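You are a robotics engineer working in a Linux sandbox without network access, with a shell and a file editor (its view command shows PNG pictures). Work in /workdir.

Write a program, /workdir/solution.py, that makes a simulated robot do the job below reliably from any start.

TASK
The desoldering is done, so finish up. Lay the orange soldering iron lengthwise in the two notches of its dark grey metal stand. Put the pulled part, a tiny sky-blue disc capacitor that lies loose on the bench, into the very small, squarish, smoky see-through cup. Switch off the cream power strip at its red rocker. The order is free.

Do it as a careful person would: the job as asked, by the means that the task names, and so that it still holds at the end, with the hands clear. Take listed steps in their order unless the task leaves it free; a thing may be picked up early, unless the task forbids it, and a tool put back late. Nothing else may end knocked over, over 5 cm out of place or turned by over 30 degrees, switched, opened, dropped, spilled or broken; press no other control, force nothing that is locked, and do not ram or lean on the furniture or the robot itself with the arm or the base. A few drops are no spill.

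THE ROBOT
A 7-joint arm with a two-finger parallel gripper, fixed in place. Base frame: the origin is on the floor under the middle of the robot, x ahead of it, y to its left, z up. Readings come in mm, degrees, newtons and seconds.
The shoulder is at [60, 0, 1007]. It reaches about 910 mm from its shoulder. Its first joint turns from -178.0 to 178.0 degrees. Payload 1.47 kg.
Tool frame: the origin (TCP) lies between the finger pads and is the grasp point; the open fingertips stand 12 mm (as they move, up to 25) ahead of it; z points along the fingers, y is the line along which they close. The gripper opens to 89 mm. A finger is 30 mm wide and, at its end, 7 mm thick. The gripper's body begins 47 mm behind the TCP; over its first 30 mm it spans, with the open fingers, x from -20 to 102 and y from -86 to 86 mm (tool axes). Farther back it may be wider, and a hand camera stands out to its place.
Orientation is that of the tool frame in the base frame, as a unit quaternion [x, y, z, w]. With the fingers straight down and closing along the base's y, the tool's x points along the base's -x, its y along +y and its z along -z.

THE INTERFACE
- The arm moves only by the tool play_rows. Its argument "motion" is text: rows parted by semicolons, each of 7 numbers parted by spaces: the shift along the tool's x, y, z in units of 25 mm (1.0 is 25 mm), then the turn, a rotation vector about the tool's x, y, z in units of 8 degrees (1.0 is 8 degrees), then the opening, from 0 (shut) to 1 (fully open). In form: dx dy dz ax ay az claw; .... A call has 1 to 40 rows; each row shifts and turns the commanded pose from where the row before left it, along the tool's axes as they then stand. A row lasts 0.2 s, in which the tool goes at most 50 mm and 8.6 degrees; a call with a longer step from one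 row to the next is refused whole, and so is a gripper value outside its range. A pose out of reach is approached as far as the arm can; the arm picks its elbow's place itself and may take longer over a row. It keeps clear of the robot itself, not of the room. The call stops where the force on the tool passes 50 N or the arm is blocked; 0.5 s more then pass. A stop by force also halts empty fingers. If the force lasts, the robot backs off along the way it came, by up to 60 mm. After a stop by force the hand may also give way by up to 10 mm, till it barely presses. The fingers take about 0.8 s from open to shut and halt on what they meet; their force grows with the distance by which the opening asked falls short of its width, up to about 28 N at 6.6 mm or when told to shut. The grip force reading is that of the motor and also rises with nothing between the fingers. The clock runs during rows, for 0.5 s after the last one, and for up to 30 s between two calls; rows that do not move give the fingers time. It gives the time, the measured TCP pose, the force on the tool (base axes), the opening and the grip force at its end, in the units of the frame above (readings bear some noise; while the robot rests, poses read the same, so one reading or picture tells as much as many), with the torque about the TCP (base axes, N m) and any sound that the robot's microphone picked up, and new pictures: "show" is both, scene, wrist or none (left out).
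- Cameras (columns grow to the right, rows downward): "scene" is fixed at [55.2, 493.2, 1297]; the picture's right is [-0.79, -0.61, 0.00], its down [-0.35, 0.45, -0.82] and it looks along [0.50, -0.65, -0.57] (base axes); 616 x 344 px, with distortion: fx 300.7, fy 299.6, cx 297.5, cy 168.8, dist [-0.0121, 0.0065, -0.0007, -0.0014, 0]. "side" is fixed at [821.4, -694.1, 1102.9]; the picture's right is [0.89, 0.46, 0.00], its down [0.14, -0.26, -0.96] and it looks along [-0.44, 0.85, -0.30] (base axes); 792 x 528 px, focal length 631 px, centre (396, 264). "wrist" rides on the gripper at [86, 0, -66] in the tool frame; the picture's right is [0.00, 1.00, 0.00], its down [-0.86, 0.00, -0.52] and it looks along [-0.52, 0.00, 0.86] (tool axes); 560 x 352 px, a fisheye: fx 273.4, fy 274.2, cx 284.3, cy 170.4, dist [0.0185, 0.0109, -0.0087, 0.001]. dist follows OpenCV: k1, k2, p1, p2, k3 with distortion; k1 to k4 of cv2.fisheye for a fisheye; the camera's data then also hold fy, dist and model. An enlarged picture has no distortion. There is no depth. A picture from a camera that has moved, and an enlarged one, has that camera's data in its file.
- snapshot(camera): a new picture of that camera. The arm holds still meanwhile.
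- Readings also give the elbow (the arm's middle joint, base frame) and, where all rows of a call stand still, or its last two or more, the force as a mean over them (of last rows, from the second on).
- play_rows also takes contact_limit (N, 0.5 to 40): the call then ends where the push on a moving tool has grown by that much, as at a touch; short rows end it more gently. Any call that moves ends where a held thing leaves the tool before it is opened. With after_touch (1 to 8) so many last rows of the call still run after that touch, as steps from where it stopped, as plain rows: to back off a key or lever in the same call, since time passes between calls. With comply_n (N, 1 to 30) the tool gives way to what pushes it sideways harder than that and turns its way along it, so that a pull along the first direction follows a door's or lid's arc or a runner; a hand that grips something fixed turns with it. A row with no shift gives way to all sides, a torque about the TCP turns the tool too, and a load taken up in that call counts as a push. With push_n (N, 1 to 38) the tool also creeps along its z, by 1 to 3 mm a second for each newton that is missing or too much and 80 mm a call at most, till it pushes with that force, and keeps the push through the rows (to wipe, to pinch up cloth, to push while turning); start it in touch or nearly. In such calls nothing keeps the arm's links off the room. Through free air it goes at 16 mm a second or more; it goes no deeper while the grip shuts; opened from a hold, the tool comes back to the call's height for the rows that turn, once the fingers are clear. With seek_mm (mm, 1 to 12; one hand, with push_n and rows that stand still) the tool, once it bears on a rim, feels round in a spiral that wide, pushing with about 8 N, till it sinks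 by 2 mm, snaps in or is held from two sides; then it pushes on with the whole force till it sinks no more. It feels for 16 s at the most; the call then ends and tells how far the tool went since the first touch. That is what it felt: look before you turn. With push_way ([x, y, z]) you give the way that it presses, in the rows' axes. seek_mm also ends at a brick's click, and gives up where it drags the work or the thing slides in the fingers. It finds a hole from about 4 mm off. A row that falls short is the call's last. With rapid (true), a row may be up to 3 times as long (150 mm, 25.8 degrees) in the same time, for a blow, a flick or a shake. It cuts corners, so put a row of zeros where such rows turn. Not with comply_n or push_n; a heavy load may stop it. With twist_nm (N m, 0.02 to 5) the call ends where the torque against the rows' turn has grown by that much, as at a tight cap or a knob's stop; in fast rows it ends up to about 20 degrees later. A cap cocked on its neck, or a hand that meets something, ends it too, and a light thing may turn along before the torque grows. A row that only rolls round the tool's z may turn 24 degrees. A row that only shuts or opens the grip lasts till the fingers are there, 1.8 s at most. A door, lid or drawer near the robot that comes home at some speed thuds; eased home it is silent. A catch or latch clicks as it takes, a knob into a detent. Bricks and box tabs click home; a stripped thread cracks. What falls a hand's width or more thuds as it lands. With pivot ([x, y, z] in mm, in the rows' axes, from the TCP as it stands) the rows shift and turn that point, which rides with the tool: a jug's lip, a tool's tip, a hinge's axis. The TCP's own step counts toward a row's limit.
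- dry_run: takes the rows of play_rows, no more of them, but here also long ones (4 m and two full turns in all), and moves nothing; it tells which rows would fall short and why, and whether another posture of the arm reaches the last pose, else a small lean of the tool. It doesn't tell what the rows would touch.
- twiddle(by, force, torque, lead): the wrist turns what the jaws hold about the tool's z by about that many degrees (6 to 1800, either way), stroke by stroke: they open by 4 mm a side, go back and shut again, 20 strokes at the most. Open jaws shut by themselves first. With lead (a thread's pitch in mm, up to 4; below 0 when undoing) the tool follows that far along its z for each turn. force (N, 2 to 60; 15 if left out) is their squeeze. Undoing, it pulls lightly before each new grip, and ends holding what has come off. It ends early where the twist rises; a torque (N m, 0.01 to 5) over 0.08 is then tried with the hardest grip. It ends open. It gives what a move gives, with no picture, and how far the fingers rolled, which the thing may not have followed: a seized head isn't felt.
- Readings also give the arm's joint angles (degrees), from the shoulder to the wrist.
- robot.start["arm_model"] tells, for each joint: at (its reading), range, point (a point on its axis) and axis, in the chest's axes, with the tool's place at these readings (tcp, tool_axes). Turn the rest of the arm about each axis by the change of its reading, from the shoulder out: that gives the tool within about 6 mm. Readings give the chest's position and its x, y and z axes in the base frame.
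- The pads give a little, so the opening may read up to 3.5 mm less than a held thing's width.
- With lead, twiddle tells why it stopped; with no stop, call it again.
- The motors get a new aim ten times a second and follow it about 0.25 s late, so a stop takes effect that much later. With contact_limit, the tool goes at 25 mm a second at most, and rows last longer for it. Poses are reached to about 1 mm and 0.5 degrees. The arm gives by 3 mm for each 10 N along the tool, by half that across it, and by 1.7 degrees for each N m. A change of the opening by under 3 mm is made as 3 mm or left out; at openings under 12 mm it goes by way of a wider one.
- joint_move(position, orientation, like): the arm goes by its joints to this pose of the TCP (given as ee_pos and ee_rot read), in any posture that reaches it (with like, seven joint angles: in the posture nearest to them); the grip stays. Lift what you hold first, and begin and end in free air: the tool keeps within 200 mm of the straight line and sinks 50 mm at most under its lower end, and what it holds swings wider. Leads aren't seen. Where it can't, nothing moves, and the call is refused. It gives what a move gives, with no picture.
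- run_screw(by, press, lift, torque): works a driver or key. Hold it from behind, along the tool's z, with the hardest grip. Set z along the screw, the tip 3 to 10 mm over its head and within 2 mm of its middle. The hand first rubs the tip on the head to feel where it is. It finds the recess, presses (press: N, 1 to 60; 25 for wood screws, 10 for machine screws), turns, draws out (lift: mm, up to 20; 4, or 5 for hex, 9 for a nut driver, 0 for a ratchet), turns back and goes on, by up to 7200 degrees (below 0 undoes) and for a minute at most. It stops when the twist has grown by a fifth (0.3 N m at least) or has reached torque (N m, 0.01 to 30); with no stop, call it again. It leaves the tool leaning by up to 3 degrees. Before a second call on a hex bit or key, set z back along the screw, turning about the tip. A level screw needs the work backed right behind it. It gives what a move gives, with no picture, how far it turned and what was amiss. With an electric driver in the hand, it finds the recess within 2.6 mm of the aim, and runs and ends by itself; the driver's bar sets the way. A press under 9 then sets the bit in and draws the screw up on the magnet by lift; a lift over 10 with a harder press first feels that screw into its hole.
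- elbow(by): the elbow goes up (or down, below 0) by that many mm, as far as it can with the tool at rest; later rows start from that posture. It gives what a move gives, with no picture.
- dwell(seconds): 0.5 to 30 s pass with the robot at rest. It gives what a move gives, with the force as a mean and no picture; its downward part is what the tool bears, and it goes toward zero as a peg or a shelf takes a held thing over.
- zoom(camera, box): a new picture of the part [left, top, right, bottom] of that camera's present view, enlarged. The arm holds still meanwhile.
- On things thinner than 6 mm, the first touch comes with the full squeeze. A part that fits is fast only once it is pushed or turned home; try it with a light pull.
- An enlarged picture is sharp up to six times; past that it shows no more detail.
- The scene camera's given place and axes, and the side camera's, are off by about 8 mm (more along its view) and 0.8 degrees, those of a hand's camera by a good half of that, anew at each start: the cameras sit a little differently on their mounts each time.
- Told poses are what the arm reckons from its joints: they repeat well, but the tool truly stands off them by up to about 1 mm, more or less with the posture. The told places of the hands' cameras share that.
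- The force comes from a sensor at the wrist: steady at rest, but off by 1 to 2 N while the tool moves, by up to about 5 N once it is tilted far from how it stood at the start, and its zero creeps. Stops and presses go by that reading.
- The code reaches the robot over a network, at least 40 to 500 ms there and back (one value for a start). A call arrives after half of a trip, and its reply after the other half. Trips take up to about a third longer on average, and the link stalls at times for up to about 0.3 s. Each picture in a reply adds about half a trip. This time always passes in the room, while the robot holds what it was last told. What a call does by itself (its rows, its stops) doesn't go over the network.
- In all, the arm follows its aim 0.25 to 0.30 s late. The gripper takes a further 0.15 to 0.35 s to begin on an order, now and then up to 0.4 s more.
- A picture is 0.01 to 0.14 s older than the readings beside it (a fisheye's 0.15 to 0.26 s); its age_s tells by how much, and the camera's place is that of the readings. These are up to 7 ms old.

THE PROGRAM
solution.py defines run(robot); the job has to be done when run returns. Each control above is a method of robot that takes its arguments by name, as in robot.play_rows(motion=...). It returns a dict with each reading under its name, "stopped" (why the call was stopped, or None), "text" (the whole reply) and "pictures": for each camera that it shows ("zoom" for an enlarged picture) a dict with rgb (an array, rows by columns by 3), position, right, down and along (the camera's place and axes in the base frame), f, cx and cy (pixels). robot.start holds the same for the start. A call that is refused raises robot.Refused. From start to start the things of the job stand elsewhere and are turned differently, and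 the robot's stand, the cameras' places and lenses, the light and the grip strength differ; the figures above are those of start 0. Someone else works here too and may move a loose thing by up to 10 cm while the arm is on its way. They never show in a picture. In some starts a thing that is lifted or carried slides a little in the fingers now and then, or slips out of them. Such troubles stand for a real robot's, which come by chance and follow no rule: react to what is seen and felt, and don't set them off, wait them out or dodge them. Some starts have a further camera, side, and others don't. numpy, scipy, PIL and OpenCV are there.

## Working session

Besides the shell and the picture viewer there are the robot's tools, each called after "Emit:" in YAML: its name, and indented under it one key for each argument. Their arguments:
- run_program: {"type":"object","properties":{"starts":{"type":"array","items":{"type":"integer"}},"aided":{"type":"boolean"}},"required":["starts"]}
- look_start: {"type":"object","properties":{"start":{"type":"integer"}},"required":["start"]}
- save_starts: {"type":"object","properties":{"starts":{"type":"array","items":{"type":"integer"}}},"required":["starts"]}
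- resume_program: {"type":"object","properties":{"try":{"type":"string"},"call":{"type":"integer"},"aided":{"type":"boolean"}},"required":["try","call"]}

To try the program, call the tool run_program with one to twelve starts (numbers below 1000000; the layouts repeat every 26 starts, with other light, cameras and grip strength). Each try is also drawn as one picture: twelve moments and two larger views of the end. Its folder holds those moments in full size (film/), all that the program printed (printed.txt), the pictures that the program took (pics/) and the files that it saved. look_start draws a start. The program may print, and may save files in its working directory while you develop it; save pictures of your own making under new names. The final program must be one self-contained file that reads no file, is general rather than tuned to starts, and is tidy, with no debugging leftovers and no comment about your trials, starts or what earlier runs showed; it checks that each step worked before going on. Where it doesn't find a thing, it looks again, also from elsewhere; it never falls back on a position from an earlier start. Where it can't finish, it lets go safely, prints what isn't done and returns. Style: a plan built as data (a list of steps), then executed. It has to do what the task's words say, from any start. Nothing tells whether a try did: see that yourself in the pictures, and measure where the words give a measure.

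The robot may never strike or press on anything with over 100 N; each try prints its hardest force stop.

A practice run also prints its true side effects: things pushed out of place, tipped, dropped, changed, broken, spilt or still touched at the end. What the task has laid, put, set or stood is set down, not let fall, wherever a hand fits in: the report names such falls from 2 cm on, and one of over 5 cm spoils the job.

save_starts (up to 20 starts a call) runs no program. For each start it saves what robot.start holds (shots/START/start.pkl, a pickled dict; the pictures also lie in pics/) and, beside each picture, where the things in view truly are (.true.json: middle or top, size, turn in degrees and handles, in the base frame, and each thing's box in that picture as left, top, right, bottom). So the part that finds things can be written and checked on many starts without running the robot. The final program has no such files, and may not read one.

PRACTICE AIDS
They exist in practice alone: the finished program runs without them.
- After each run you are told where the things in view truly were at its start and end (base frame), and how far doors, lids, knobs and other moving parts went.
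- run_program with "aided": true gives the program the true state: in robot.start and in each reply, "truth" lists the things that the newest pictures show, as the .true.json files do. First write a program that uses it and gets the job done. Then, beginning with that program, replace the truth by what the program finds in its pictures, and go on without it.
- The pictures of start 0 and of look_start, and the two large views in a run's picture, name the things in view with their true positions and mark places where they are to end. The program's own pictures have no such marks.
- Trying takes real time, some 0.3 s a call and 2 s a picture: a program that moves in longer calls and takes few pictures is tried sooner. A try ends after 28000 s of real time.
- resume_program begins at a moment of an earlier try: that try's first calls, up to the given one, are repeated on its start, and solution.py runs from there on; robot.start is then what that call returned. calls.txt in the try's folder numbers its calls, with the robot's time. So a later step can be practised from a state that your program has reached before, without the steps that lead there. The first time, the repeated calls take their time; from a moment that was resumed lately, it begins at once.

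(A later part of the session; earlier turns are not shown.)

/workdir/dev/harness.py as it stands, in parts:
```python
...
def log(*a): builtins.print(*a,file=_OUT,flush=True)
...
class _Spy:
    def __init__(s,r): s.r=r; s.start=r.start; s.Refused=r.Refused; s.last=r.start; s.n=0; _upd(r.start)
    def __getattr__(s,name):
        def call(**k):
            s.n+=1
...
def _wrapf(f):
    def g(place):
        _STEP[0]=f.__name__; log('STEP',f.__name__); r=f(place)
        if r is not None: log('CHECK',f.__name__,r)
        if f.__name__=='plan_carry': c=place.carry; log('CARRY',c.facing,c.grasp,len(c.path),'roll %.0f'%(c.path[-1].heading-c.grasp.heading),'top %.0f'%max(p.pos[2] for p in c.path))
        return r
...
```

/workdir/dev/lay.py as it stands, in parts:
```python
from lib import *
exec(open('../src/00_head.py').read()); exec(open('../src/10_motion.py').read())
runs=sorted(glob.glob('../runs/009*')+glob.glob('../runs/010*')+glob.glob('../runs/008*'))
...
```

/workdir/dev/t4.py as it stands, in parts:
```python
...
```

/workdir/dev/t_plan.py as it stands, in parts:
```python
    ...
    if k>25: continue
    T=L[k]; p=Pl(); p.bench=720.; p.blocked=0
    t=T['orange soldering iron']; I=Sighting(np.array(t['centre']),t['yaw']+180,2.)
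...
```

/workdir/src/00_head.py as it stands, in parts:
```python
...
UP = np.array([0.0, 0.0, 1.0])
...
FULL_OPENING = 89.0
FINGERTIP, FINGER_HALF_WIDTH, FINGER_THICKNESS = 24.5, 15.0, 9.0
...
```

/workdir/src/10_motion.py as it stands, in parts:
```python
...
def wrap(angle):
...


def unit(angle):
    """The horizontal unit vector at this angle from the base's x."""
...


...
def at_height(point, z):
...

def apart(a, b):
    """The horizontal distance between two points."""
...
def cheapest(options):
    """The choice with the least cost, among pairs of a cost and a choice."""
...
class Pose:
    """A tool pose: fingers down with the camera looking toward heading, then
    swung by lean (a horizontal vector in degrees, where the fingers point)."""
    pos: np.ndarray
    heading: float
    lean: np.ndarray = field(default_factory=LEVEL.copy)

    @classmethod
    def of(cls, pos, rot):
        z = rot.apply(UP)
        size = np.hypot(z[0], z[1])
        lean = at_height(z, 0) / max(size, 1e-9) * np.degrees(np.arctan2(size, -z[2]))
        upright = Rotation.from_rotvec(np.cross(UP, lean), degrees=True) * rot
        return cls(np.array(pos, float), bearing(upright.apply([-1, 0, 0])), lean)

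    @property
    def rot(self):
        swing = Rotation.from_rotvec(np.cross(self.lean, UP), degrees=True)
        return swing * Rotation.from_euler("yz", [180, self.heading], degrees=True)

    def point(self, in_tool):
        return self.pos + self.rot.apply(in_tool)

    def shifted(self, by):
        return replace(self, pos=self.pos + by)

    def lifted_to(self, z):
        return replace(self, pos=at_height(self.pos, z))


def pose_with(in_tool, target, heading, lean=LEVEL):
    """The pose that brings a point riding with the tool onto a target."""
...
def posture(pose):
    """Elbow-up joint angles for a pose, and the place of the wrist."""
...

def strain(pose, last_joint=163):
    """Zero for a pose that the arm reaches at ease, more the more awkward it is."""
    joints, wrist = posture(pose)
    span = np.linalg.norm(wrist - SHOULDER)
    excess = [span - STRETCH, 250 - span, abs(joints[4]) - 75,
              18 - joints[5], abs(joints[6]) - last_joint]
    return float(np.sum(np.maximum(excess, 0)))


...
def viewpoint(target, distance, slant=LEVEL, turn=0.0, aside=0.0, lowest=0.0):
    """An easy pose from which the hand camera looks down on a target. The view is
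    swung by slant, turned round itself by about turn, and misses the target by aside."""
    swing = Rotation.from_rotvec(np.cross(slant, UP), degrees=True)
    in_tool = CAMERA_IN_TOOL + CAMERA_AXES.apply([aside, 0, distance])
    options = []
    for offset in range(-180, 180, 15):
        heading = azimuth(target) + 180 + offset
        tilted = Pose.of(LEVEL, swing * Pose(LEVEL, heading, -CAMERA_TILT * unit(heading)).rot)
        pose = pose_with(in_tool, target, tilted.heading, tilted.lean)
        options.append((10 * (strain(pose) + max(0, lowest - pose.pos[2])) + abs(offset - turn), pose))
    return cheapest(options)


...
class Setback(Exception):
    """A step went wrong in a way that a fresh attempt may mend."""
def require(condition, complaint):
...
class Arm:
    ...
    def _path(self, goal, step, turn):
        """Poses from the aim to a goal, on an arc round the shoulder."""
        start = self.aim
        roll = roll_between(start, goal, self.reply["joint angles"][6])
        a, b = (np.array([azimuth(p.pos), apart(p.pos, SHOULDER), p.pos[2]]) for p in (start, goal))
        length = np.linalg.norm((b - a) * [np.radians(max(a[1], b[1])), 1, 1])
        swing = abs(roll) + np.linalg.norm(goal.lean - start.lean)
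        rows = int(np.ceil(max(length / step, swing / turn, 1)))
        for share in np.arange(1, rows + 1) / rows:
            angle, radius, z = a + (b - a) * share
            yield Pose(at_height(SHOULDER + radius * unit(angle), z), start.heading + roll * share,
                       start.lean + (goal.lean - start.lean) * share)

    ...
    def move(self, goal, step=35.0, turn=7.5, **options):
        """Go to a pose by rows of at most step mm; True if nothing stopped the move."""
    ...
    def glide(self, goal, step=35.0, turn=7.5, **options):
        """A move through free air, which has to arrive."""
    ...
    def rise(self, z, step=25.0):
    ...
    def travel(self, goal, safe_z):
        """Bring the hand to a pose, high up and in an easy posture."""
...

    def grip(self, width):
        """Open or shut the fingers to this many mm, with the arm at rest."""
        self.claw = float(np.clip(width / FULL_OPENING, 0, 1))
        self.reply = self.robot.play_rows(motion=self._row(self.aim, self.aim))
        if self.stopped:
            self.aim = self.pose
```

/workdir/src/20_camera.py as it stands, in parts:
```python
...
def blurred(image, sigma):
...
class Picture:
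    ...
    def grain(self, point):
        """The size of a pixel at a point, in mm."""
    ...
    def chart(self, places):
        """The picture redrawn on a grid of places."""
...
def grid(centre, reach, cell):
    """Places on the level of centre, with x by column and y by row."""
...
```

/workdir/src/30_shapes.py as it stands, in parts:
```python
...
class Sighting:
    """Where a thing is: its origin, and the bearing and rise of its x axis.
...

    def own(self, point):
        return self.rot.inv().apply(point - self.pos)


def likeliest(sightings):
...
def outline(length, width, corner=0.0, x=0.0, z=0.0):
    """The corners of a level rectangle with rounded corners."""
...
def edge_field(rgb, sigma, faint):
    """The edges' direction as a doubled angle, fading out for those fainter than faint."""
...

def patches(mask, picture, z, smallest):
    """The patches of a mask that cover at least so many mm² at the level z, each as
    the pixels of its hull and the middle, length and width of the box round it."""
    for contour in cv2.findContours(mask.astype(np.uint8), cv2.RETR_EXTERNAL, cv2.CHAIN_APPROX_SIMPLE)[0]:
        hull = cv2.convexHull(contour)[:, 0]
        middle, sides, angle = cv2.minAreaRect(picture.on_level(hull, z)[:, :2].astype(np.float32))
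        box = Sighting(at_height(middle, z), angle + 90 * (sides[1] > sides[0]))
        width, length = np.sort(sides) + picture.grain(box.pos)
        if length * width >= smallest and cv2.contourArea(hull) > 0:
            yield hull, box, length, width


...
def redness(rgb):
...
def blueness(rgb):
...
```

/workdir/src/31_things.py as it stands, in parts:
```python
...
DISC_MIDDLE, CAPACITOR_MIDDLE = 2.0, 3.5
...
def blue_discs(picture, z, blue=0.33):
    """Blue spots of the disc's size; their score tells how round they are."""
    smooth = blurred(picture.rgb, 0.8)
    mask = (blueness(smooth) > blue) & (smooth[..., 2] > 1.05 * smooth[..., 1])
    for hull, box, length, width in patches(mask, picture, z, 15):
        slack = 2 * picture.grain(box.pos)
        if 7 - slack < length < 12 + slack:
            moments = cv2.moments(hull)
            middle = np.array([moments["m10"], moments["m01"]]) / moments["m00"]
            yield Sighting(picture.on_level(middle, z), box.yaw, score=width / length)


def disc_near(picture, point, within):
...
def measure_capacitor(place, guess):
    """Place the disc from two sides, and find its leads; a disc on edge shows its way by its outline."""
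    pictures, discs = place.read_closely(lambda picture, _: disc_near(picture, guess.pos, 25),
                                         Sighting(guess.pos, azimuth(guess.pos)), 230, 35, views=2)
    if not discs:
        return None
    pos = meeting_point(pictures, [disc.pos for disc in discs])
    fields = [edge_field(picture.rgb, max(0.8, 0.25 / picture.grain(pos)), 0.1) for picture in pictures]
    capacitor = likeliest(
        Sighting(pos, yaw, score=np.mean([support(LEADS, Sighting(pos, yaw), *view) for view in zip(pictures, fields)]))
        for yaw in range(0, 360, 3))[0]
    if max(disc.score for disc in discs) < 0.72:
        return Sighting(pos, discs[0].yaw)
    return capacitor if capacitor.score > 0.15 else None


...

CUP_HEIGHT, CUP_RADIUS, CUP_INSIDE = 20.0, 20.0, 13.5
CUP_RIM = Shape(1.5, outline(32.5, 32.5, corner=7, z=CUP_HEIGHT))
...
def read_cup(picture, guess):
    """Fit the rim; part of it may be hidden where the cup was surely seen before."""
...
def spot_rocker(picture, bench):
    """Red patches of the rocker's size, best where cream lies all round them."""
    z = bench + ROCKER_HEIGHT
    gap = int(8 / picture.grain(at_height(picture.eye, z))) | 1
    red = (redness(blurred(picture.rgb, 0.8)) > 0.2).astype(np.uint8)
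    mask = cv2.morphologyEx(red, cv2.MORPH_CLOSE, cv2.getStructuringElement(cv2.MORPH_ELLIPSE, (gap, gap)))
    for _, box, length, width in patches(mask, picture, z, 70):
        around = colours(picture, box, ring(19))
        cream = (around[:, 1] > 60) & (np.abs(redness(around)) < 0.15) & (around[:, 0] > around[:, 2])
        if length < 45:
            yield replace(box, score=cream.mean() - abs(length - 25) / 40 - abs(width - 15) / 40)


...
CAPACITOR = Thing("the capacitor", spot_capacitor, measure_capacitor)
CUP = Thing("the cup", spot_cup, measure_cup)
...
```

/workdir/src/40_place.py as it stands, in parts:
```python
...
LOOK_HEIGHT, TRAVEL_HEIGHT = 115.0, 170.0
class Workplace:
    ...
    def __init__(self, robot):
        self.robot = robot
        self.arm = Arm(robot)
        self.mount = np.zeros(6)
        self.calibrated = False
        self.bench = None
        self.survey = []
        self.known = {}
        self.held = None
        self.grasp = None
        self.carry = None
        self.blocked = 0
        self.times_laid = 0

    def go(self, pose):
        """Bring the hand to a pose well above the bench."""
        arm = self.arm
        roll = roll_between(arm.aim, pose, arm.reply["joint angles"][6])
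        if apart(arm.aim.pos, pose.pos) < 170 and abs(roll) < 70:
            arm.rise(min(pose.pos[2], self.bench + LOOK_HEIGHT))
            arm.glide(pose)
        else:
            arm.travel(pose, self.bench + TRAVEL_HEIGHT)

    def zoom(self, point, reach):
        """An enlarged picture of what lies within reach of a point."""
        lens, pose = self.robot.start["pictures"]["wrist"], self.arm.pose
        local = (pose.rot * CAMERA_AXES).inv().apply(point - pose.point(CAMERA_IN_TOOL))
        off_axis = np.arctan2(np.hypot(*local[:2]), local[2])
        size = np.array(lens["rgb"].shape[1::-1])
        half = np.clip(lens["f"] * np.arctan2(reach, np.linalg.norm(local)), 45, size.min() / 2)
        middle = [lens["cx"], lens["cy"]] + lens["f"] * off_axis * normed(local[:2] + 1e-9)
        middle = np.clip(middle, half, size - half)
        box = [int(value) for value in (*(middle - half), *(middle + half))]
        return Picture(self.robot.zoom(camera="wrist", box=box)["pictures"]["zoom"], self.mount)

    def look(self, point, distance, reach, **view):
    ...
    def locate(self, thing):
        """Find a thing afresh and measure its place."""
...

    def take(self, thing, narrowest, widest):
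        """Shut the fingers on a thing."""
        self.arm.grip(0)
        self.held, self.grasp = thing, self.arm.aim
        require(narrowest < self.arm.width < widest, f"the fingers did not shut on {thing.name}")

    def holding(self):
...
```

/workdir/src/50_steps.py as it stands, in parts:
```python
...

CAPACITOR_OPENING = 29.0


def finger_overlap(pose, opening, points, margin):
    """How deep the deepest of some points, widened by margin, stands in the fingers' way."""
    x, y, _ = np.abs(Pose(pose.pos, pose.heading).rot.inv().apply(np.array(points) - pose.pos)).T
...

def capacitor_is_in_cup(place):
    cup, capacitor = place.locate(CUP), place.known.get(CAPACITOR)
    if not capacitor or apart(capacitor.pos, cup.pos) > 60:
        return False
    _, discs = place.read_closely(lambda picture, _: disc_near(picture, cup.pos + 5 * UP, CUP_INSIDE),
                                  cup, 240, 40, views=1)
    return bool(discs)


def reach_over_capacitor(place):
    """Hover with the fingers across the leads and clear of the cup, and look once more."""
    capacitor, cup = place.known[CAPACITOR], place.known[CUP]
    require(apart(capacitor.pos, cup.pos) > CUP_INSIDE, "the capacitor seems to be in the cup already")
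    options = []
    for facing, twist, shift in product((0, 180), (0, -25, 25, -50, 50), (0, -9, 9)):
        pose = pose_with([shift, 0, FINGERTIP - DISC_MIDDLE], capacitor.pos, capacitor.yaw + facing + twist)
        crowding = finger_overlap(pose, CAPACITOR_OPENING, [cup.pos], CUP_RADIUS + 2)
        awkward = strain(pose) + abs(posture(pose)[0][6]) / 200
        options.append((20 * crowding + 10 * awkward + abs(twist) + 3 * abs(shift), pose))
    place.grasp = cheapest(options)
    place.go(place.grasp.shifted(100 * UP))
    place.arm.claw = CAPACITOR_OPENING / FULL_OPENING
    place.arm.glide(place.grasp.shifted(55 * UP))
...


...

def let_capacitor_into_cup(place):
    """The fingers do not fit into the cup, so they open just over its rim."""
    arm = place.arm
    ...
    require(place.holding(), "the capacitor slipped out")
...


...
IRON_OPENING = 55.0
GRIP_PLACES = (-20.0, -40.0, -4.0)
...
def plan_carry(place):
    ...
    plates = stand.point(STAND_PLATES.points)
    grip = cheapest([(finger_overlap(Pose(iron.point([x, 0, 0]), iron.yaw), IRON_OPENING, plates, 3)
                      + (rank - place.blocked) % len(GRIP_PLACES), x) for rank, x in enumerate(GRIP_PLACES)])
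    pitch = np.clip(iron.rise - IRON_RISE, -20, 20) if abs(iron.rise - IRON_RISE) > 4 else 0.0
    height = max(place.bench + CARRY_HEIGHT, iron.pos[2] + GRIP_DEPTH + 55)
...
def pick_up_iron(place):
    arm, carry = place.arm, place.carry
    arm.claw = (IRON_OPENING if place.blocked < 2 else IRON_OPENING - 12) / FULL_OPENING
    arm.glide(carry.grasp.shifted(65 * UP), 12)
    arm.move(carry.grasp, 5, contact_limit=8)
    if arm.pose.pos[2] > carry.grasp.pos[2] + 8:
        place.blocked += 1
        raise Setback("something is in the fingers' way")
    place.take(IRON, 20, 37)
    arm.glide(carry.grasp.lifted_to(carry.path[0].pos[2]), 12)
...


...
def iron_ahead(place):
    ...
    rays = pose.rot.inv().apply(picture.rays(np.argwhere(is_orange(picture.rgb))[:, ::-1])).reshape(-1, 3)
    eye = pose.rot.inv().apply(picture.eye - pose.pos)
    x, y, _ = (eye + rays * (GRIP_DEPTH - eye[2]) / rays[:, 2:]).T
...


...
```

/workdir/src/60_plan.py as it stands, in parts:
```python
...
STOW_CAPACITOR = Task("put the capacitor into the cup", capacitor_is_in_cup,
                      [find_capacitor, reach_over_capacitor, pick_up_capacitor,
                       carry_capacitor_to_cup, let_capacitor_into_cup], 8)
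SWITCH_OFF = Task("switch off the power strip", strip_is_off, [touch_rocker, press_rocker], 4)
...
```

View /tmp/a.png

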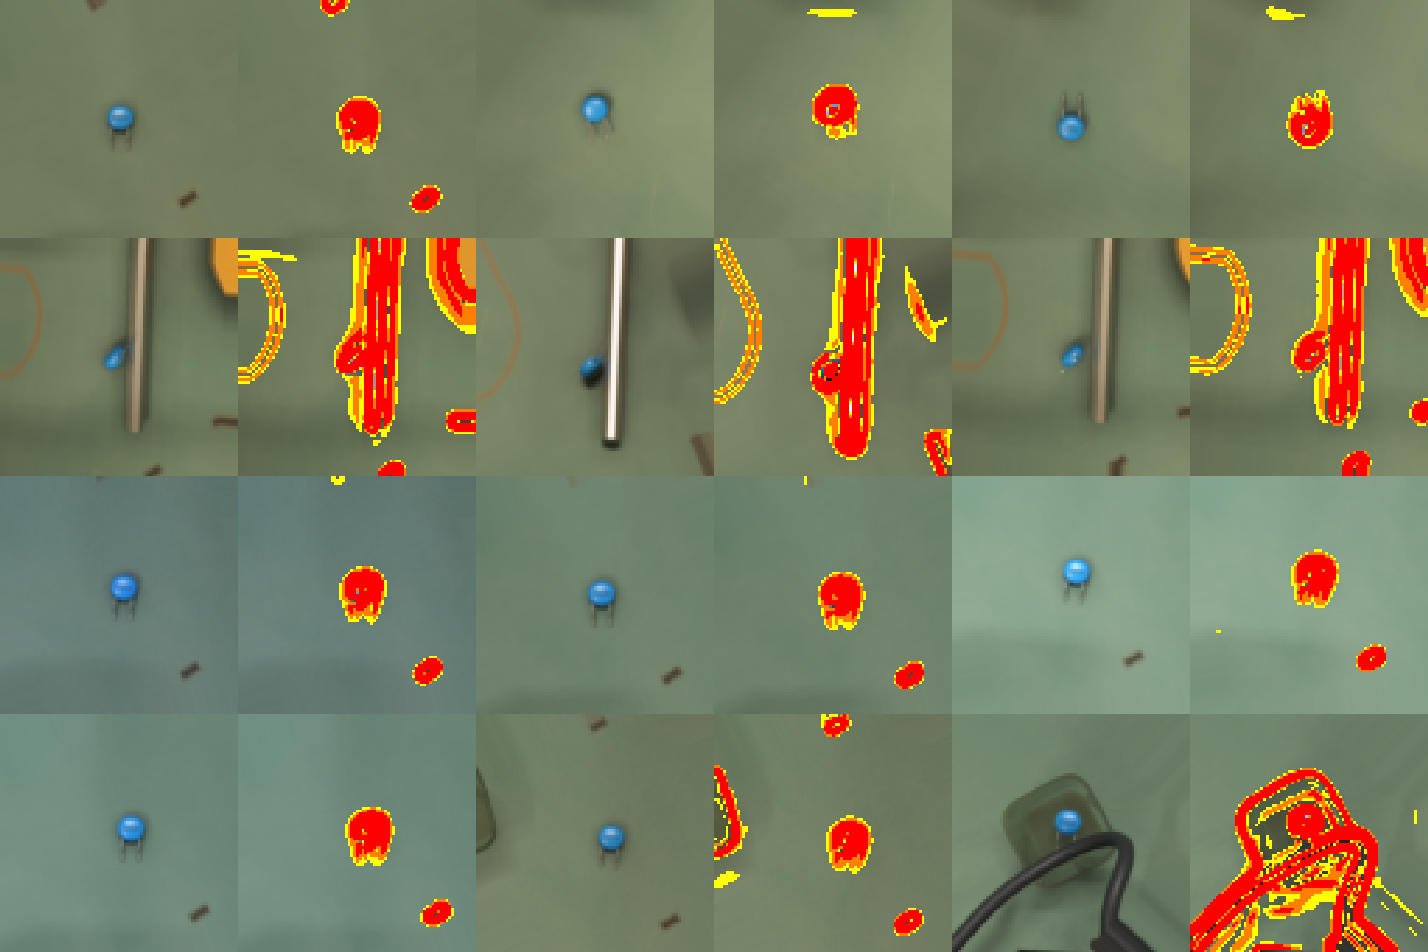

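```bash
cd /workdir && python3 - <<'E'
def sub(f,a,b,n=1):
    s=open(f).read(); assert s.count(a)>=1,(f,a); open(f,'w').write(s.replace(a,b,n))
def between(f,a,b,new):
    s=open(f).read(); i=s.index(a); j=s.index(b,i); open(f,'w').write(s[:i]+new+s[j:])
T,W,P,M,S='src/31_things.py','src/40_place.py','src/50_steps.py','src/10_motion.py','src/30_shapes.py'
sub(S,'''def patches(''','''def brush(picture, z, size):
    """A round kernel that is about size mm wide at the level z."""
    pixels = int(size / picture.grain(at_height(picture.eye, z))) | 1
    return cv2.getStructuringElement(cv2.MORPH_ELLIPSE, (pixels, pixels))


def patches(''')
sub(S,"cv2.findContours(mask.astype(np.uint8),","cv2.findContours(mask,")
sub(T,'''    mask = (blueness(smooth) > blue) & (smooth[..., 2] > 1.05 * smooth[..., 1])
''','''    tinted = (blueness(smooth) > blue) & (smooth[..., 2] > 1.05 * smooth[..., 1])
    mask = cv2.morphologyEx(tinted.astype(np.uint8), cv2.MORPH_OPEN, brush(picture, z, 1.3))
''')
sub(T,'''    gap = int(8 / picture.grain(at_height(picture.eye, z))) | 1
    red = (redness(blurred(picture.rgb, 0.8)) > 0.2).astype(np.uint8)
    mask = cv2.morphologyEx(red, cv2.MORPH_CLOSE, cv2.getStructuringElement(cv2.MORPH_ELLIPSE, (gap, gap)))
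''','''    red = redness(blurred(picture.rgb, 0.8)) > 0.2
    mask = cv2.morphologyEx(red.astype(np.uint8), cv2.MORPH_CLOSE, brush(picture, z, 8))
''')
sub(T,'''    if max(disc.score for disc in discs) < 0.72:
        return Sighting(pos, discs[0].yaw)
    return capacitor if capacitor.score > 0.15 else None
''','''    last = place.known.get(CAPACITOR)
    if last and apart(last.pos, pos) < 250 and (capacitor.score < 0.15 or max(d.score for d in discs) < 0.72):
        return Sighting(pos, discs[0].yaw)
    return capacitor if capacitor.score > 0.15 else None
''')
sub(T,'''"""Place the disc from two sides, and find its leads; a disc on edge shows its way by its outline."""''',
 '''"""Place the disc from two sides, and find its leads. Near where it was last,
    it may also stand on edge or have its leads hidden."""''')
sub(W,'''        if apart(arm.aim.pos, pose.pos) < 170 and abs(roll) < 70:
            arm.rise(min(pose.pos[2], self.bench + LOOK_HEIGHT))
            arm.glide(pose)
        else:
            arm.travel(pose, self.bench + TRAVEL_HEIGHT)
''','''        if apart(arm.aim.pos, pose.pos) < 170 and abs(roll) < 70 and abs(arm.joints[2]) < 25:
            arm.rise(min(pose.pos[2], self.bench + LOOK_HEIGHT))
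            if arm.move(pose):
                return
        arm.travel(pose, self.bench + TRAVEL_HEIGHT)
''')
sub(W,'arm.reply["joint angles"][6]','arm.joints[6]')
sub(M,'self.reply["joint angles"][6]','self.joints[6]')
sub(M,'''    @property
    def width(self):''','''    @property
    def joints(self):
        return self.reply["joint angles"]

    @property
    def width(self):''')
sub(M,'''    def grip(self, width):''','''    def pause(self):
        """Let the arm come to rest."""
        self.reply = self.robot.dwell(seconds=0.6)

    def grip(self, width):''')
sub(M,"def strain(pose, last_joint=163):","def strain(pose, last_joint=163, wrist_bend=18):")
sub(M,"18 - joints[5]","wrist_bend - joints[5]")
sub(M,"(10 * (strain(pose) + max(0, lowest - pose.pos[2])) + abs(offset - turn), pose))","(10 * (strain(pose, wrist_bend=28) + max(0, lowest - pose.pos[2])) + abs(offset - turn), pose))")
sub(W,'''        lens, pose = self.robot.start''','''        self.arm.pause()
        lens, pose = self.robot.start''')
sub(W,"        self.blocked = 0\n","        self.way_in = None\n        self.snags = []\n")
sub(W,'''    def take(self,''','''    def crowding(self, pose, opening, obstacles):
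        """How many points of obstacles, or of places that stopped the fingers before, lie under the open fingers."""
        points = np.vstack([obstacles, *self.snags])
        x, y, _ = np.abs(Pose(pose.pos, pose.heading).rot.inv().apply(points - pose.pos)).T
        return int(np.sum((x < FINGER_HALF_WIDTH + 1) & (y < opening / 2 + FINGER_THICKNESS + 1)))

    def require_depth(self, z):
        """Remember the place if something has kept the fingers from coming down to z."""
        pose, reach = self.arm.pose, self.arm.width / 2 + FINGER_THICKNESS
        if pose.pos[2] > z:
            across = np.linspace(-FINGER_HALF_WIDTH, FINGER_HALF_WIDTH, 10)
            self.snags.append(pose.point(list(product(across, np.linspace(-reach, reach, 12), [FINGERTIP]))))
            raise Setback("something is in the fingers' way")

    def take(self,''')
between(P,"CAPACITOR_OPENING = 29.0","def capacitor_is_in_cup",'''CAPACITOR_OPENING = 29.0
CAPACITOR_CARRY = 42.0


''')
between(P,"def reach_over_capacitor","def let_capacitor_into_cup",'''def clutter_round(place, capacitor):
    """Points of the bench near the capacitor that show the edges of larger things."""
    places = grid(capacitor.pos, 45, 1.0)
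    edges = edge_field(place.look(capacitor.pos, 240, 55).chart(places), 1.0, 0.3)
    _, labels, stats, _ = cv2.connectedComponentsWithStats((np.linalg.norm(edges, axis=2) > 0.6).astype(np.uint8))
    points = places[(labels > 0) & (stats[labels, cv2.CC_STAT_AREA] > 120)]
    return points[[apart(point, capacitor.point([2, 0, 0])) > 11 for point in points]]


def plan_pinch(place):
    """Choose a pinch across the leads that is clear of other things. Where
    one lies close, the fingers come down beside the disc and slide over it."""
    capacitor, cup = place.known[CAPACITOR], place.known[CUP]
    require(apart(capacitor.pos, cup.pos) > CUP_INSIDE, "the capacitor seems to be in the cup already")
    rim = cup.point(CUP_RIM.points)
    obstacles = np.vstack([clutter_round(place, capacitor)] + [rim] * 10)
    options = []
    for turn, side in product(range(0, 360, 15), (0, -1, 1)):
        way_in, pinch = (pose_with([side * x, 0, FINGERTIP - DISC_MIDDLE], capacitor.pos, capacitor.yaw + turn)
                         for x in (20, 9))
        crowding = [place.crowding(pose, CAPACITOR_OPENING, obstacles) for pose in (way_in, pinch)]
        awkward = 10 * strain(pinch) + abs(posture(pinch)[0][6]) / 20 + abs(wrap(2 * turn)) / 2 + 40 * abs(side)
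        options.append((2 * crowding[0] + 0.4 * crowding[1] + awkward, (way_in, pinch)))
    place.way_in, place.grasp = cheapest(options)


def reach_over_capacitor(place):
    capacitor = place.known[CAPACITOR]
    place.go(place.way_in.shifted(100 * UP))
    place.arm.claw = CAPACITOR_OPENING / FULL_OPENING
    place.arm.glide(place.way_in.shifted(55 * UP))
    require(disc_near(place.zoom(capacitor.pos, 35), capacitor.pos, 4), "the capacitor is not where it was")


def pick_up_capacitor(place):
    """Feel for the bench with the fingertips, and pinch the disc just above it."""
    arm, way_in = place.arm, place.way_in
    arm.glide(way_in.shifted(45 * UP), 15)
    if arm.move(way_in.shifted(7 * UP), 4, contact_limit=4):
        arm.move(way_in.shifted(-8 * UP), 0.8, contact_limit=2.5)
    place.require_depth(way_in.pos[2] + 3.5)
    arm.move(place.grasp.lifted_to(arm.aim.pos[2] + 0.6), 1.5, contact_limit=4)
    place.take(CAPACITOR, 2.5, 18)
    arm.glide(arm.aim.lifted_to(max(place.bench + FINGERTIP + CAPACITOR_CARRY, arm.aim.pos[2] + 15)), 12)
    require(place.holding(), "the capacitor slipped out")


def carry_capacitor_to_cup(place):
    """Carry it low, and stop where the camera sees whether the cup is still there."""
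    arm = place.arm
    for _ in range(3):
        cup = place.known[CUP]
        poses = [pose_with([22, 0, FINGERTIP], cup.pos + CAPACITOR_CARRY * UP, arm.aim.heading + turn)
                 for turn in range(-180, 180, 10)]
        hover = cheapest([(10 * strain(pose) + abs(wrap(pose.heading - arm.aim.heading)), pose) for pose in poses])
        arm.glide(hover.lifted_to(max(hover.pos[2], arm.aim.pos[2])), 20)
        arm.glide(hover, 15)
        seen = read_cup(place.zoom(cup.pos + CUP_HEIGHT * UP, 40), cup)
        if seen and apart(seen.pos, cup.pos) < 4:
            return
        if apart(place.locate(CUP).pos, cup.pos) < 3:
            place.go(hover.shifted(60 * UP))
            return
    raise Setback("the cup does not stay in its place")


def centre_capacitor_over_cup(place):
    """See where the disc sits between the fingers, and bring the middle of disc and leads over the cup."""
    arm, capacitor, grasp = place.arm, place.known[CAPACITOR], place.grasp
    expected = arm.pose.point([grasp.own(capacitor.pos)[0], 0, FINGERTIP - 1])
    disc = disc_near(place.zoom(expected, 25), expected, 8)
    require(place.holding(), "the capacitor slipped out")
    leads = grasp.rot.inv().apply(unit(capacitor.yaw))[0] * CAPACITOR_MIDDLE * (capacitor.score > 0)
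    middle = [arm.pose.own(disc.pos if disc else expected)[0] + leads, 0, FINGERTIP]
    arm.glide(pose_with(middle, place.known[CUP].pos + (CUP_HEIGHT + 12) * UP, arm.aim.heading), 10)


''')
sub(M,'''    def shifted(self, by):''','''    def own(self, point):
        return self.rot.inv().apply(point - self.pos)

    def shifted(self, by):''')
sub(W,"np.abs(Pose(pose.pos, pose.heading).rot.inv().apply(points - pose.pos)).T","np.abs(Pose(pose.pos, pose.heading).own(points)).T")
sub(P,"eye = pose.rot.inv().apply(picture.eye - pose.pos)","eye = pose.own(picture.eye)")
sub(P,'''    grip = cheapest([(finger_overlap(Pose(iron.point([x, 0, 0]), iron.yaw), IRON_OPENING, plates, 3)
                      + (rank - place.blocked) % len(GRIP_PLACES), x) for rank, x in enumerate(GRIP_PLACES)])
''','''    grip = cheapest([(place.crowding(Pose(iron.point([x, 0, 0]), iron.yaw), IRON_OPENING, plates) + rank, x)
                     for rank, x in enumerate(GRIP_PLACES)])
''')
sub(P,"(IRON_OPENING if place.blocked < 2 else IRON_OPENING - 12)","(IRON_OPENING if len(place.snags) < 2 else IRON_OPENING - 12)")
sub(P,'''    if arm.pose.pos[2] > carry.grasp.pos[2] + 8:
        place.blocked += 1
        raise Setback("something is in the fingers' way")
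''','''    place.require_depth(carry.grasp.pos[2] + 8)
''')
sub(T,"CUP_HEIGHT, CUP_RADIUS, CUP_INSIDE = 20.0, 20.0, 13.5","CUP_HEIGHT, CUP_INSIDE = 20.0, 13.5")
sub('src/60_plan.py','''[find_capacitor, reach_over_capacitor, pick_up_capacitor,
                       carry_capacitor_to_cup, let_capacitor_into_cup], 8)''','''[find_capacitor, plan_pinch, reach_over_capacitor, pick_up_capacitor,
                       carry_capacitor_to_cup, centre_capacitor_over_cup, let_capacitor_into_cup], 12)''')
H='dev/harness.py'
sub(H,"            else:\n                s.last=r\n","            elif name=='dwell': s.last=r\n            else:\n                s.last=r\n")
sub(H,"        if f.__name__=='plan_carry'","        if f.__name__=='plan_pinch': c=place.known[CAPACITOR]; log('PINCH twist %.0f'%wrap(place.grasp.heading-c.yaw),place.grasp.own(c.pos))\n        if f.__name__=='plan_carry'")
E
sh dev/build.sh dev/harness.py; cd dev; python3 t4.py | tail -8; sed -i 's/p.blocked=0/p.snags=[]; p.crowding=lambda *a:Workplace.crowding(p,*a)/' t_plan.py; grep -n "" ../runs/021_start14/calls.txt | sed -n '113,135p' | cut -c1-120
```

```text
1431 solution.py
42 find_capacitor [([595.4, -89.4, 724.5], np.float64(0.52))]
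43 reach_over_capacitor [([595.9, -89.3, 724.5], np.float64(0.41))]
45 find_capacitor [([595.6, -89.3, 724.5], np.float64(0.55))]
46 find_capacitor [([595.2, -89.3, 724.5], np.float64(0.52))]
47 reach_over_capacitor [([595.9, -89.4, 724.5], np.float64(0.42))]
49 find_capacitor [([596.0, -89.6, 724.5], np.float64(0.55))]
50 find_capacitor [([595.2, -88.5, 724.5], np.float64(0.52))]
51 reach_over_capacitor [([596.0, -89.2, 724.5], np.float64(0.42))]
113:113 185.8 s play_rows
114:114 187.7 s play_rows
115:115 188.8 s play_rows
116:116 190.6 s joint_move
117:117 191.6 s play_rows
118:118 191.8 s zoom
119:119 194.9 s play_rows
120:120 195.1 s zoom
121:121 197.3 s play_rows
122:122 197.5 s zoom
123:123 200.4 s play_rows
124:124 200.6 s zoom
125:125 203.3 s play_rows
126:126 205.1 s play_rows
127:127 205.3 s zoom
128:128 206.6 s play_rows
129:129 208.3 s play_rows
130:130 209.9 s play_rows
131:131 210.8 s play_rows
132:132 212.2 s play_rows
133:133 213.6 s play_rows
134:134 215.3 s play_rows
135:135 216.5 s play_rows
```

```bash
cd /workdir; wc -l src/*.py solution.py; cat src/00_head.py src/10_motion.py src/20_camera.py
```

```text
    32 src/00_head.py
   258 src/10_motion.py
   108 src/20_camera.py
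   172 src/30_shapes.py
   223 src/31_things.py
   164 src/40_place.py
   342 src/50_steps.py
    51 src/60_plan.py
  1431 solution.py
  2781 total
"""Finish up after desoldering: the pulled capacitor goes into the small cup, the
power strip is switched off, and the soldering iron is laid in its stand.

Everything is found in pictures of the hand camera. Lengths are in mm, angles in
degrees and forces in newtons. The job itself is the list PLAN at the end.
"""
from copy import copy
from dataclasses import dataclass, field, replace
from functools import cached_property
from itertools import product
from typing import Callable

import cv2
import numpy as np
from scipy.optimize import least_squares, minimize
from scipy.spatial.transform import Rotation

UP = np.array([0.0, 0.0, 1.0])
LEVEL = np.zeros(3)

# The arm and its hand.
SHOULDER = np.array([60.0, 0.0, 1007.0])
UPPER_ARM, UPPER_ARM_BEND = 297.7, 10.2
FOREARM, FOREARM_BEND = 351.2, 12.75
WRIST_BACK, WRIST_ASIDE = 247.0, 76.0
STRETCH, REACH = UPPER_ARM + FOREARM - 12, 820.0
FULL_OPENING = 89.0
FINGERTIP, FINGER_HALF_WIDTH, FINGER_THICKNESS = 24.5, 15.0, 9.0
CAMERA_IN_TOOL = np.array([86.5, 0.0, -65.0])
CAMERA_TILT = 31.2
CAMERA_AXES = Rotation.from_euler("zy", [90, -CAMERA_TILT], degrees=True)

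# ---------------------------------------------------------------- geometry

def wrap(angle):
    return (angle + 180.0) % 360.0 - 180.0


def unit(angle):
    """The horizontal unit vector at this angle from the base's x."""
    return np.array([np.cos(np.radians(angle)), np.sin(np.radians(angle)), 0.0])


def bearing(vector):
    return float(np.degrees(np.arctan2(vector[1], vector[0])))


def normed(vector):
    return vector / np.linalg.norm(vector, axis=-1, keepdims=True)


def at_height(point, z):
    return np.array([point[0], point[1], z], float)


def apart(a, b):
    """The horizontal distance between two points."""
    return float(np.hypot(a[0] - b[0], a[1] - b[1]))


def azimuth(point):
    return bearing(point - SHOULDER)


def cheapest(options):
    """The choice with the least cost, among pairs of a cost and a choice."""
    return min(options, key=lambda option: option[0])[1]


def angle_about(axis, a, b):
    return float(np.degrees(np.arctan2(np.cross(a, b) @ axis, a @ b)))


@dataclass
class Pose:
    """A tool pose: fingers down with the camera looking toward heading, then
    swung by lean (a horizontal vector in degrees, where the fingers point)."""
    pos: np.ndarray
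    heading: float
    lean: np.ndarray = field(default_factory=LEVEL.copy)

    @classmethod
    def of(cls, pos, rot):
        z = rot.apply(UP)
        size = np.hypot(z[0], z[1])
        lean = at_height(z, 0) / max(size, 1e-9) * np.degrees(np.arctan2(size, -z[2]))
        upright = Rotation.from_rotvec(np.cross(UP, lean), degrees=True) * rot
        return cls(np.array(pos, float), bearing(upright.apply([-1, 0, 0])), lean)

    @property
    def rot(self):
        swing = Rotation.from_rotvec(np.cross(self.lean, UP), degrees=True)
        return swing * Rotation.from_euler("yz", [180, self.heading], degrees=True)

    def point(self, in_tool):
        return self.pos + self.rot.apply(in_tool)

    def own(self, point):
        return self.rot.inv().apply(point - self.pos)

    def shifted(self, by):
        return replace(self, pos=self.pos + by)

    def lifted_to(self, z):
        return replace(self, pos=at_height(self.pos, z))


def pose_with(in_tool, target, heading, lean=LEVEL):
    """The pose that brings a point riding with the tool onto a target."""
    pose = Pose(np.zeros(3), heading, lean)
    return pose.shifted(target - pose.point(in_tool))


def posture(pose):
    """Elbow-up joint angles for a pose, and the place of the wrist."""
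    y, z = pose.rot.apply([[0, 1, 0], [0, 0, 1]])
    forearm = unit(azimuth(pose.pos))
    for _ in range(5):
        wrist = pose.pos - WRIST_BACK * z - WRIST_ASIDE * normed(forearm - (forearm @ z) * z)
        j1, out, rise = azimuth(wrist), apart(wrist, SHOULDER), wrist[2] - SHOULDER[2]
        span = np.hypot(out, rise)
        cosines = [(span ** 2 + a * a - b * b) / (2 * span * a)
                   for a, b in ((UPPER_ARM, FOREARM), (FOREARM, UPPER_ARM))]
        above, below = np.degrees(np.arccos(np.clip(cosines, -1, 1)))
        slope = np.degrees(np.arctan2(out, rise))
        j2, pitch = slope - above - UPPER_ARM_BEND, slope + below + FOREARM_BEND
        forearm = unit(j1) * np.sin(np.radians(pitch)) + UP * np.cos(np.radians(pitch))
    hinge = normed(np.cross(forearm, z))
    joints = [j1, j2, 0.0, pitch - j2, angle_about(forearm, unit(j1 + 90), hinge),
              angle_about(hinge, forearm, z), angle_about(z, -hinge, y)]
    return [float(j) for j in joints], wrist


def strain(pose, last_joint=163, wrist_bend=18):
    """Zero for a pose that the arm reaches at ease, more the more awkward it is."""
    joints, wrist = posture(pose)
    span = np.linalg.norm(wrist - SHOULDER)
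    excess = [span - STRETCH, 250 - span, abs(joints[4]) - 75,
              wrist_bend - joints[5], abs(joints[6]) - last_joint]
    return float(np.sum(np.maximum(excess, 0)))


def ceiling(pose):
    """The height up to which the arm can lift a pose."""
    wrist = posture(pose)[1]
    rise = np.sqrt(max(0, (STRETCH - 10) ** 2 - apart(wrist, SHOULDER) ** 2))
    return pose.pos[2] + SHOULDER[2] + rise - wrist[2]


def roll_between(start, goal, joint7):
    """The change of heading that keeps the last joint inside its range."""
    def nominal(pose):
        return wrap(180 + azimuth(pose.pos) - pose.heading)
    if abs(wrap(nominal(goal) - nominal(start))) < 15:
        return wrap(goal.heading - start.heading)
    first = joint7 + wrap(nominal(start) - joint7)
    last = posture(goal)[0][6]
    last += wrap(nominal(goal) - last)
    return azimuth(goal.pos) - azimuth(start.pos) - (last - first)


def viewpoint(target, distance, slant=LEVEL, turn=0.0, aside=0.0, lowest=0.0):
    """An easy pose from which the hand camera looks down on a target. The view is
    swung by slant, turned round itself by about turn, and misses the target by aside."""
    swing = Rotation.from_rotvec(np.cross(slant, UP), degrees=True)
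    in_tool = CAMERA_IN_TOOL + CAMERA_AXES.apply([aside, 0, distance])
    options = []
    for offset in range(-180, 180, 15):
        heading = azimuth(target) + 180 + offset
        tilted = Pose.of(LEVEL, swing * Pose(LEVEL, heading, -CAMERA_TILT * unit(heading)).rot)
        pose = pose_with(in_tool, target, tilted.heading, tilted.lean)
        options.append((10 * (strain(pose, wrist_bend=28) + max(0, lowest - pose.pos[2])) + abs(offset - turn), pose))
    return cheapest(options)


# --------------------------------------------------------------------- arm

class Setback(Exception):
    """A step went wrong in a way that a fresh attempt may mend."""


def require(condition, complaint):
    if not condition:
        raise Setback(complaint)


class Arm:
    """Moves the tool, and keeps track of the pose that was last commanded."""

    def __init__(self, robot):
        self.robot = robot
        self.reply = robot.start
        self.aim = self.pose
        self.claw = 1.0

    @property
    def pose(self):
        return Pose.of(self.reply["ee_pos"], Rotation.from_quat(self.reply["ee_rot"]))

    @property
    def joints(self):
        return self.reply["joint angles"]

    @property
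    def width(self):
        return self.reply["grip_width"]

    @property
    def force(self):
        return np.array(self.reply["force"], float)

    @property
    def stopped(self):
        return self.reply["stopped"]

    def _path(self, goal, step, turn):
        """Poses from the aim to a goal, on an arc round the shoulder."""
        start = self.aim
        roll = roll_between(start, goal, self.joints[6])
        a, b = (np.array([azimuth(p.pos), apart(p.pos, SHOULDER), p.pos[2]]) for p in (start, goal))
        length = np.linalg.norm((b - a) * [np.radians(max(a[1], b[1])), 1, 1])
        swing = abs(roll) + np.linalg.norm(goal.lean - start.lean)
        rows = int(np.ceil(max(length / step, swing / turn, 1)))
        for share in np.arange(1, rows + 1) / rows:
            angle, radius, z = a + (b - a) * share
            yield Pose(at_height(SHOULDER + radius * unit(angle), z), start.heading + roll * share,
                       start.lean + (goal.lean - start.lean) * share)

    def _row(self, a, b):
        shift = a.rot.inv().apply(b.pos - a.pos) / 25.0
        turn = (a.rot.inv() * b.rot).as_rotvec(degrees=True) / 8.0
        return " ".join("%.5f" % v for v in (*shift, *turn, self.claw))

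    def follow(self, path, **options):
        """Pass through poses, one to a row; True if nothing stopped the move."""
        for first in range(0, len(path), 40):
            part = [self.aim] + path[first:first + 40]
            motion = ";".join(self._row(a, b) for a, b in zip(part, part[1:]))
            self.reply = self.robot.play_rows(motion=motion, **options)
            self.aim = part[-1]
            off = np.linalg.norm(self.pose.pos - self.aim.pos)
            if self.stopped or off > 4 + np.linalg.norm(self.force):
                self.aim = self.pose
                return False
        return True

    def move(self, goal, step=35.0, turn=7.5, **options):
        """Go to a pose by rows of at most step mm; True if nothing stopped the move."""
        return self.follow(list(self._path(goal, step, turn)), **options)

    def glide(self, goal, step=35.0, turn=7.5, **options):
        """A move through free air, which has to arrive."""
        require(self.move(goal, step, turn, **options), self.stopped or "the arm fell short of a pose")

    def settle(self, goal):
        """Trim away what the tool stands off a goal."""
        for _ in range(2):
            miss = goal.pos - self.pose.pos
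            if np.linalg.norm(miss) > 0.8:
                self.glide(self.aim.shifted(miss))

    def rise(self, z, step=25.0):
        if self.aim.pos[2] < z - 1:
            self.move(self.aim.lifted_to(z), step)

    def travel(self, goal, safe_z):
        """Bring the hand to a pose, high up and in an easy posture."""
        self.rise(safe_z)
        above = goal.lifted_to(max(goal.pos[2], safe_z))
        try:
            self.reply = self.robot.joint_move(position=above.pos.tolist(),
                                               orientation=above.rot.as_quat().tolist(),
                                               like=posture(above)[0])
            self.aim = self.pose
        except self.robot.Refused:
            self.glide(above)
        if np.linalg.norm(self.pose.pos - goal.pos) > 3:
            self.glide(goal)

    def pause(self):
        """Let the arm come to rest."""
        self.reply = self.robot.dwell(seconds=0.6)

    def grip(self, width):
        """Open or shut the fingers to this many mm, with the arm at rest."""
        self.claw = float(np.clip(width / FULL_OPENING, 0, 1))
        self.reply = self.robot.play_rows(motion=self._row(self.aim, self.aim))
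        if self.stopped:
            self.aim = self.pose


# ------------------------------------------------------------------ camera

def blurred(image, sigma):
    return cv2.GaussianBlur(image, (0, 0), sigma)


def sampled(image, pixels):
    """An image's values at an array of pixel positions."""
    grid = np.asarray(pixels, np.float32).reshape(len(pixels), -1, 2)
    values = cv2.remap(image, grid, None, cv2.INTER_LINEAR, borderMode=cv2.BORDER_REPLICATE)
    return values.reshape(np.shape(pixels)[:-1] + image.shape[2:])


class Picture:
    """An enlarged picture of the hand camera; mount corrects the camera's told
    place (mm) and axes (degrees), along and about its right, down and along."""

    def __init__(self, data, mount=np.zeros(6)):
        self.data = data
        told = np.array([data["right"], data["down"], data["along"]], float).T
        self.eye = np.array(data["position"], float) + told @ mount[:3]
        self.axes = told @ Rotation.from_rotvec(mount[3:], degrees=True).as_matrix()
        self.focal = float(data["f"])
        self.middle = np.array([data["cx"], data["cy"]], float) - 0.5

    @cached_property
    def rgb(self):
        return np.ascontiguousarray(self.data["rgb"], np.float32)

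    def repainted(self, rgb):
        other = copy(self)
        other.rgb = rgb
        return other

    def project(self, points):
        local = (points - self.eye) @ self.axes
        return self.middle + self.focal * local[..., :2] / np.maximum(local[..., 2:], 1.0)

    def rays(self, pixels):
        flat = (np.asarray(pixels, float) - self.middle) / self.focal
        return normed(np.concatenate([flat, np.ones_like(flat[..., :1])], -1) @ self.axes.T)

    def on_level(self, pixels, z):
        """Where the rays through pixels meet the level z."""
        rays = self.rays(pixels)
        return self.eye + rays * (z - self.eye[2]) / np.minimum(rays[..., 2:], -0.05)

    def grain(self, point):
        """The size of a pixel at a point, in mm."""
        return float((point - self.eye) @ self.axes[:, 2]) / self.focal

    def shows(self, points):
        """Which points lie inside the picture."""
        pixels = self.project(points)
        return np.all((pixels > 2) & (pixels < np.array(self.rgb.shape[1::-1]) - 3), -1)

    def shows_freely(self, points):
        """Which points lie inside the picture and not behind the open hand."""
        aside, down = np.moveaxis((self.project(points) - self.middle) / self.focal, -1, 0)
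        return self.shows(points) & (down < np.where(np.abs(aside) < 0.28, 0.8, 0.17))

    def chart(self, places):
        """The picture redrawn on a grid of places."""
        middle = places[len(places) // 2, places.shape[1] // 2]
        cell = np.linalg.norm(places[0, 1] - places[0, 0])
        return sampled(blurred(self.rgb, max(0.5, 0.4 * cell / self.grain(middle))), self.project(places))

    def footprint(self, z, cell):
        """A grid of places that covers what the picture shows of the level z."""
        width, height = self.rgb.shape[1::-1]
        centre, edge = self.on_level([[width / 2, height / 2], [0, 0]], z)
        return grid(centre, min(apart(centre, edge), 520), cell)


def grid(centre, reach, cell):
    """Places on the level of centre, with x by column and y by row."""
    ticks = np.arange(-reach, reach + cell / 2, cell)
    return centre + np.dstack([*np.meshgrid(ticks, ticks), np.zeros((len(ticks),) * 2)])


def bench_level(pictures):
    """The height at which overlapping pictures show the same pattern."""
    def agreement(z):
        total = 0.0
        for pair in zip(pictures, pictures[1:]):
            places = grid(at_height((pair[0].eye + pair[1].eye) / 2, z), 300, 5.0)
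            shared = pair[0].shows_freely(places) & pair[1].shows_freely(places)
            a, b = (np.log(picture.chart(places) + 20) for picture in pair)
            a, b = (np.tanh(10 * (blurred(c, 1) - blurred(c, 3)))[shared] for c in (a, b))
            total += np.sum(a * b) / np.sqrt((np.sum(a * a) + 50) * (np.sum(b * b) + 50))
        return total
    return float(max(SHOULDER[2] - np.arange(100, 500, 5), key=agreement))


def calibrate(pictures, pixels, guess):
    """The mount and the landmark's place that fit its pixels in pictures from
    several sides, and by how many mm each picture still misses it."""
    def misses(values):
        mounted = [Picture(picture.data, values[:6]) for picture in pictures]
        return np.array([(p.project(values[6:]) - pixel) * p.grain(guess) for p, pixel in zip(mounted, pixels)])

    def misfit(values):
        return np.concatenate([misses(values).ravel() / 0.5, values[:3] / 4, values[3:6] / 0.4])

    values = least_squares(misfit, np.concatenate([np.zeros(6), guess]), loss="soft_l1", f_scale=2).x
    return values[:6], values[6:], np.linalg.norm(misses(values), axis=1)
```

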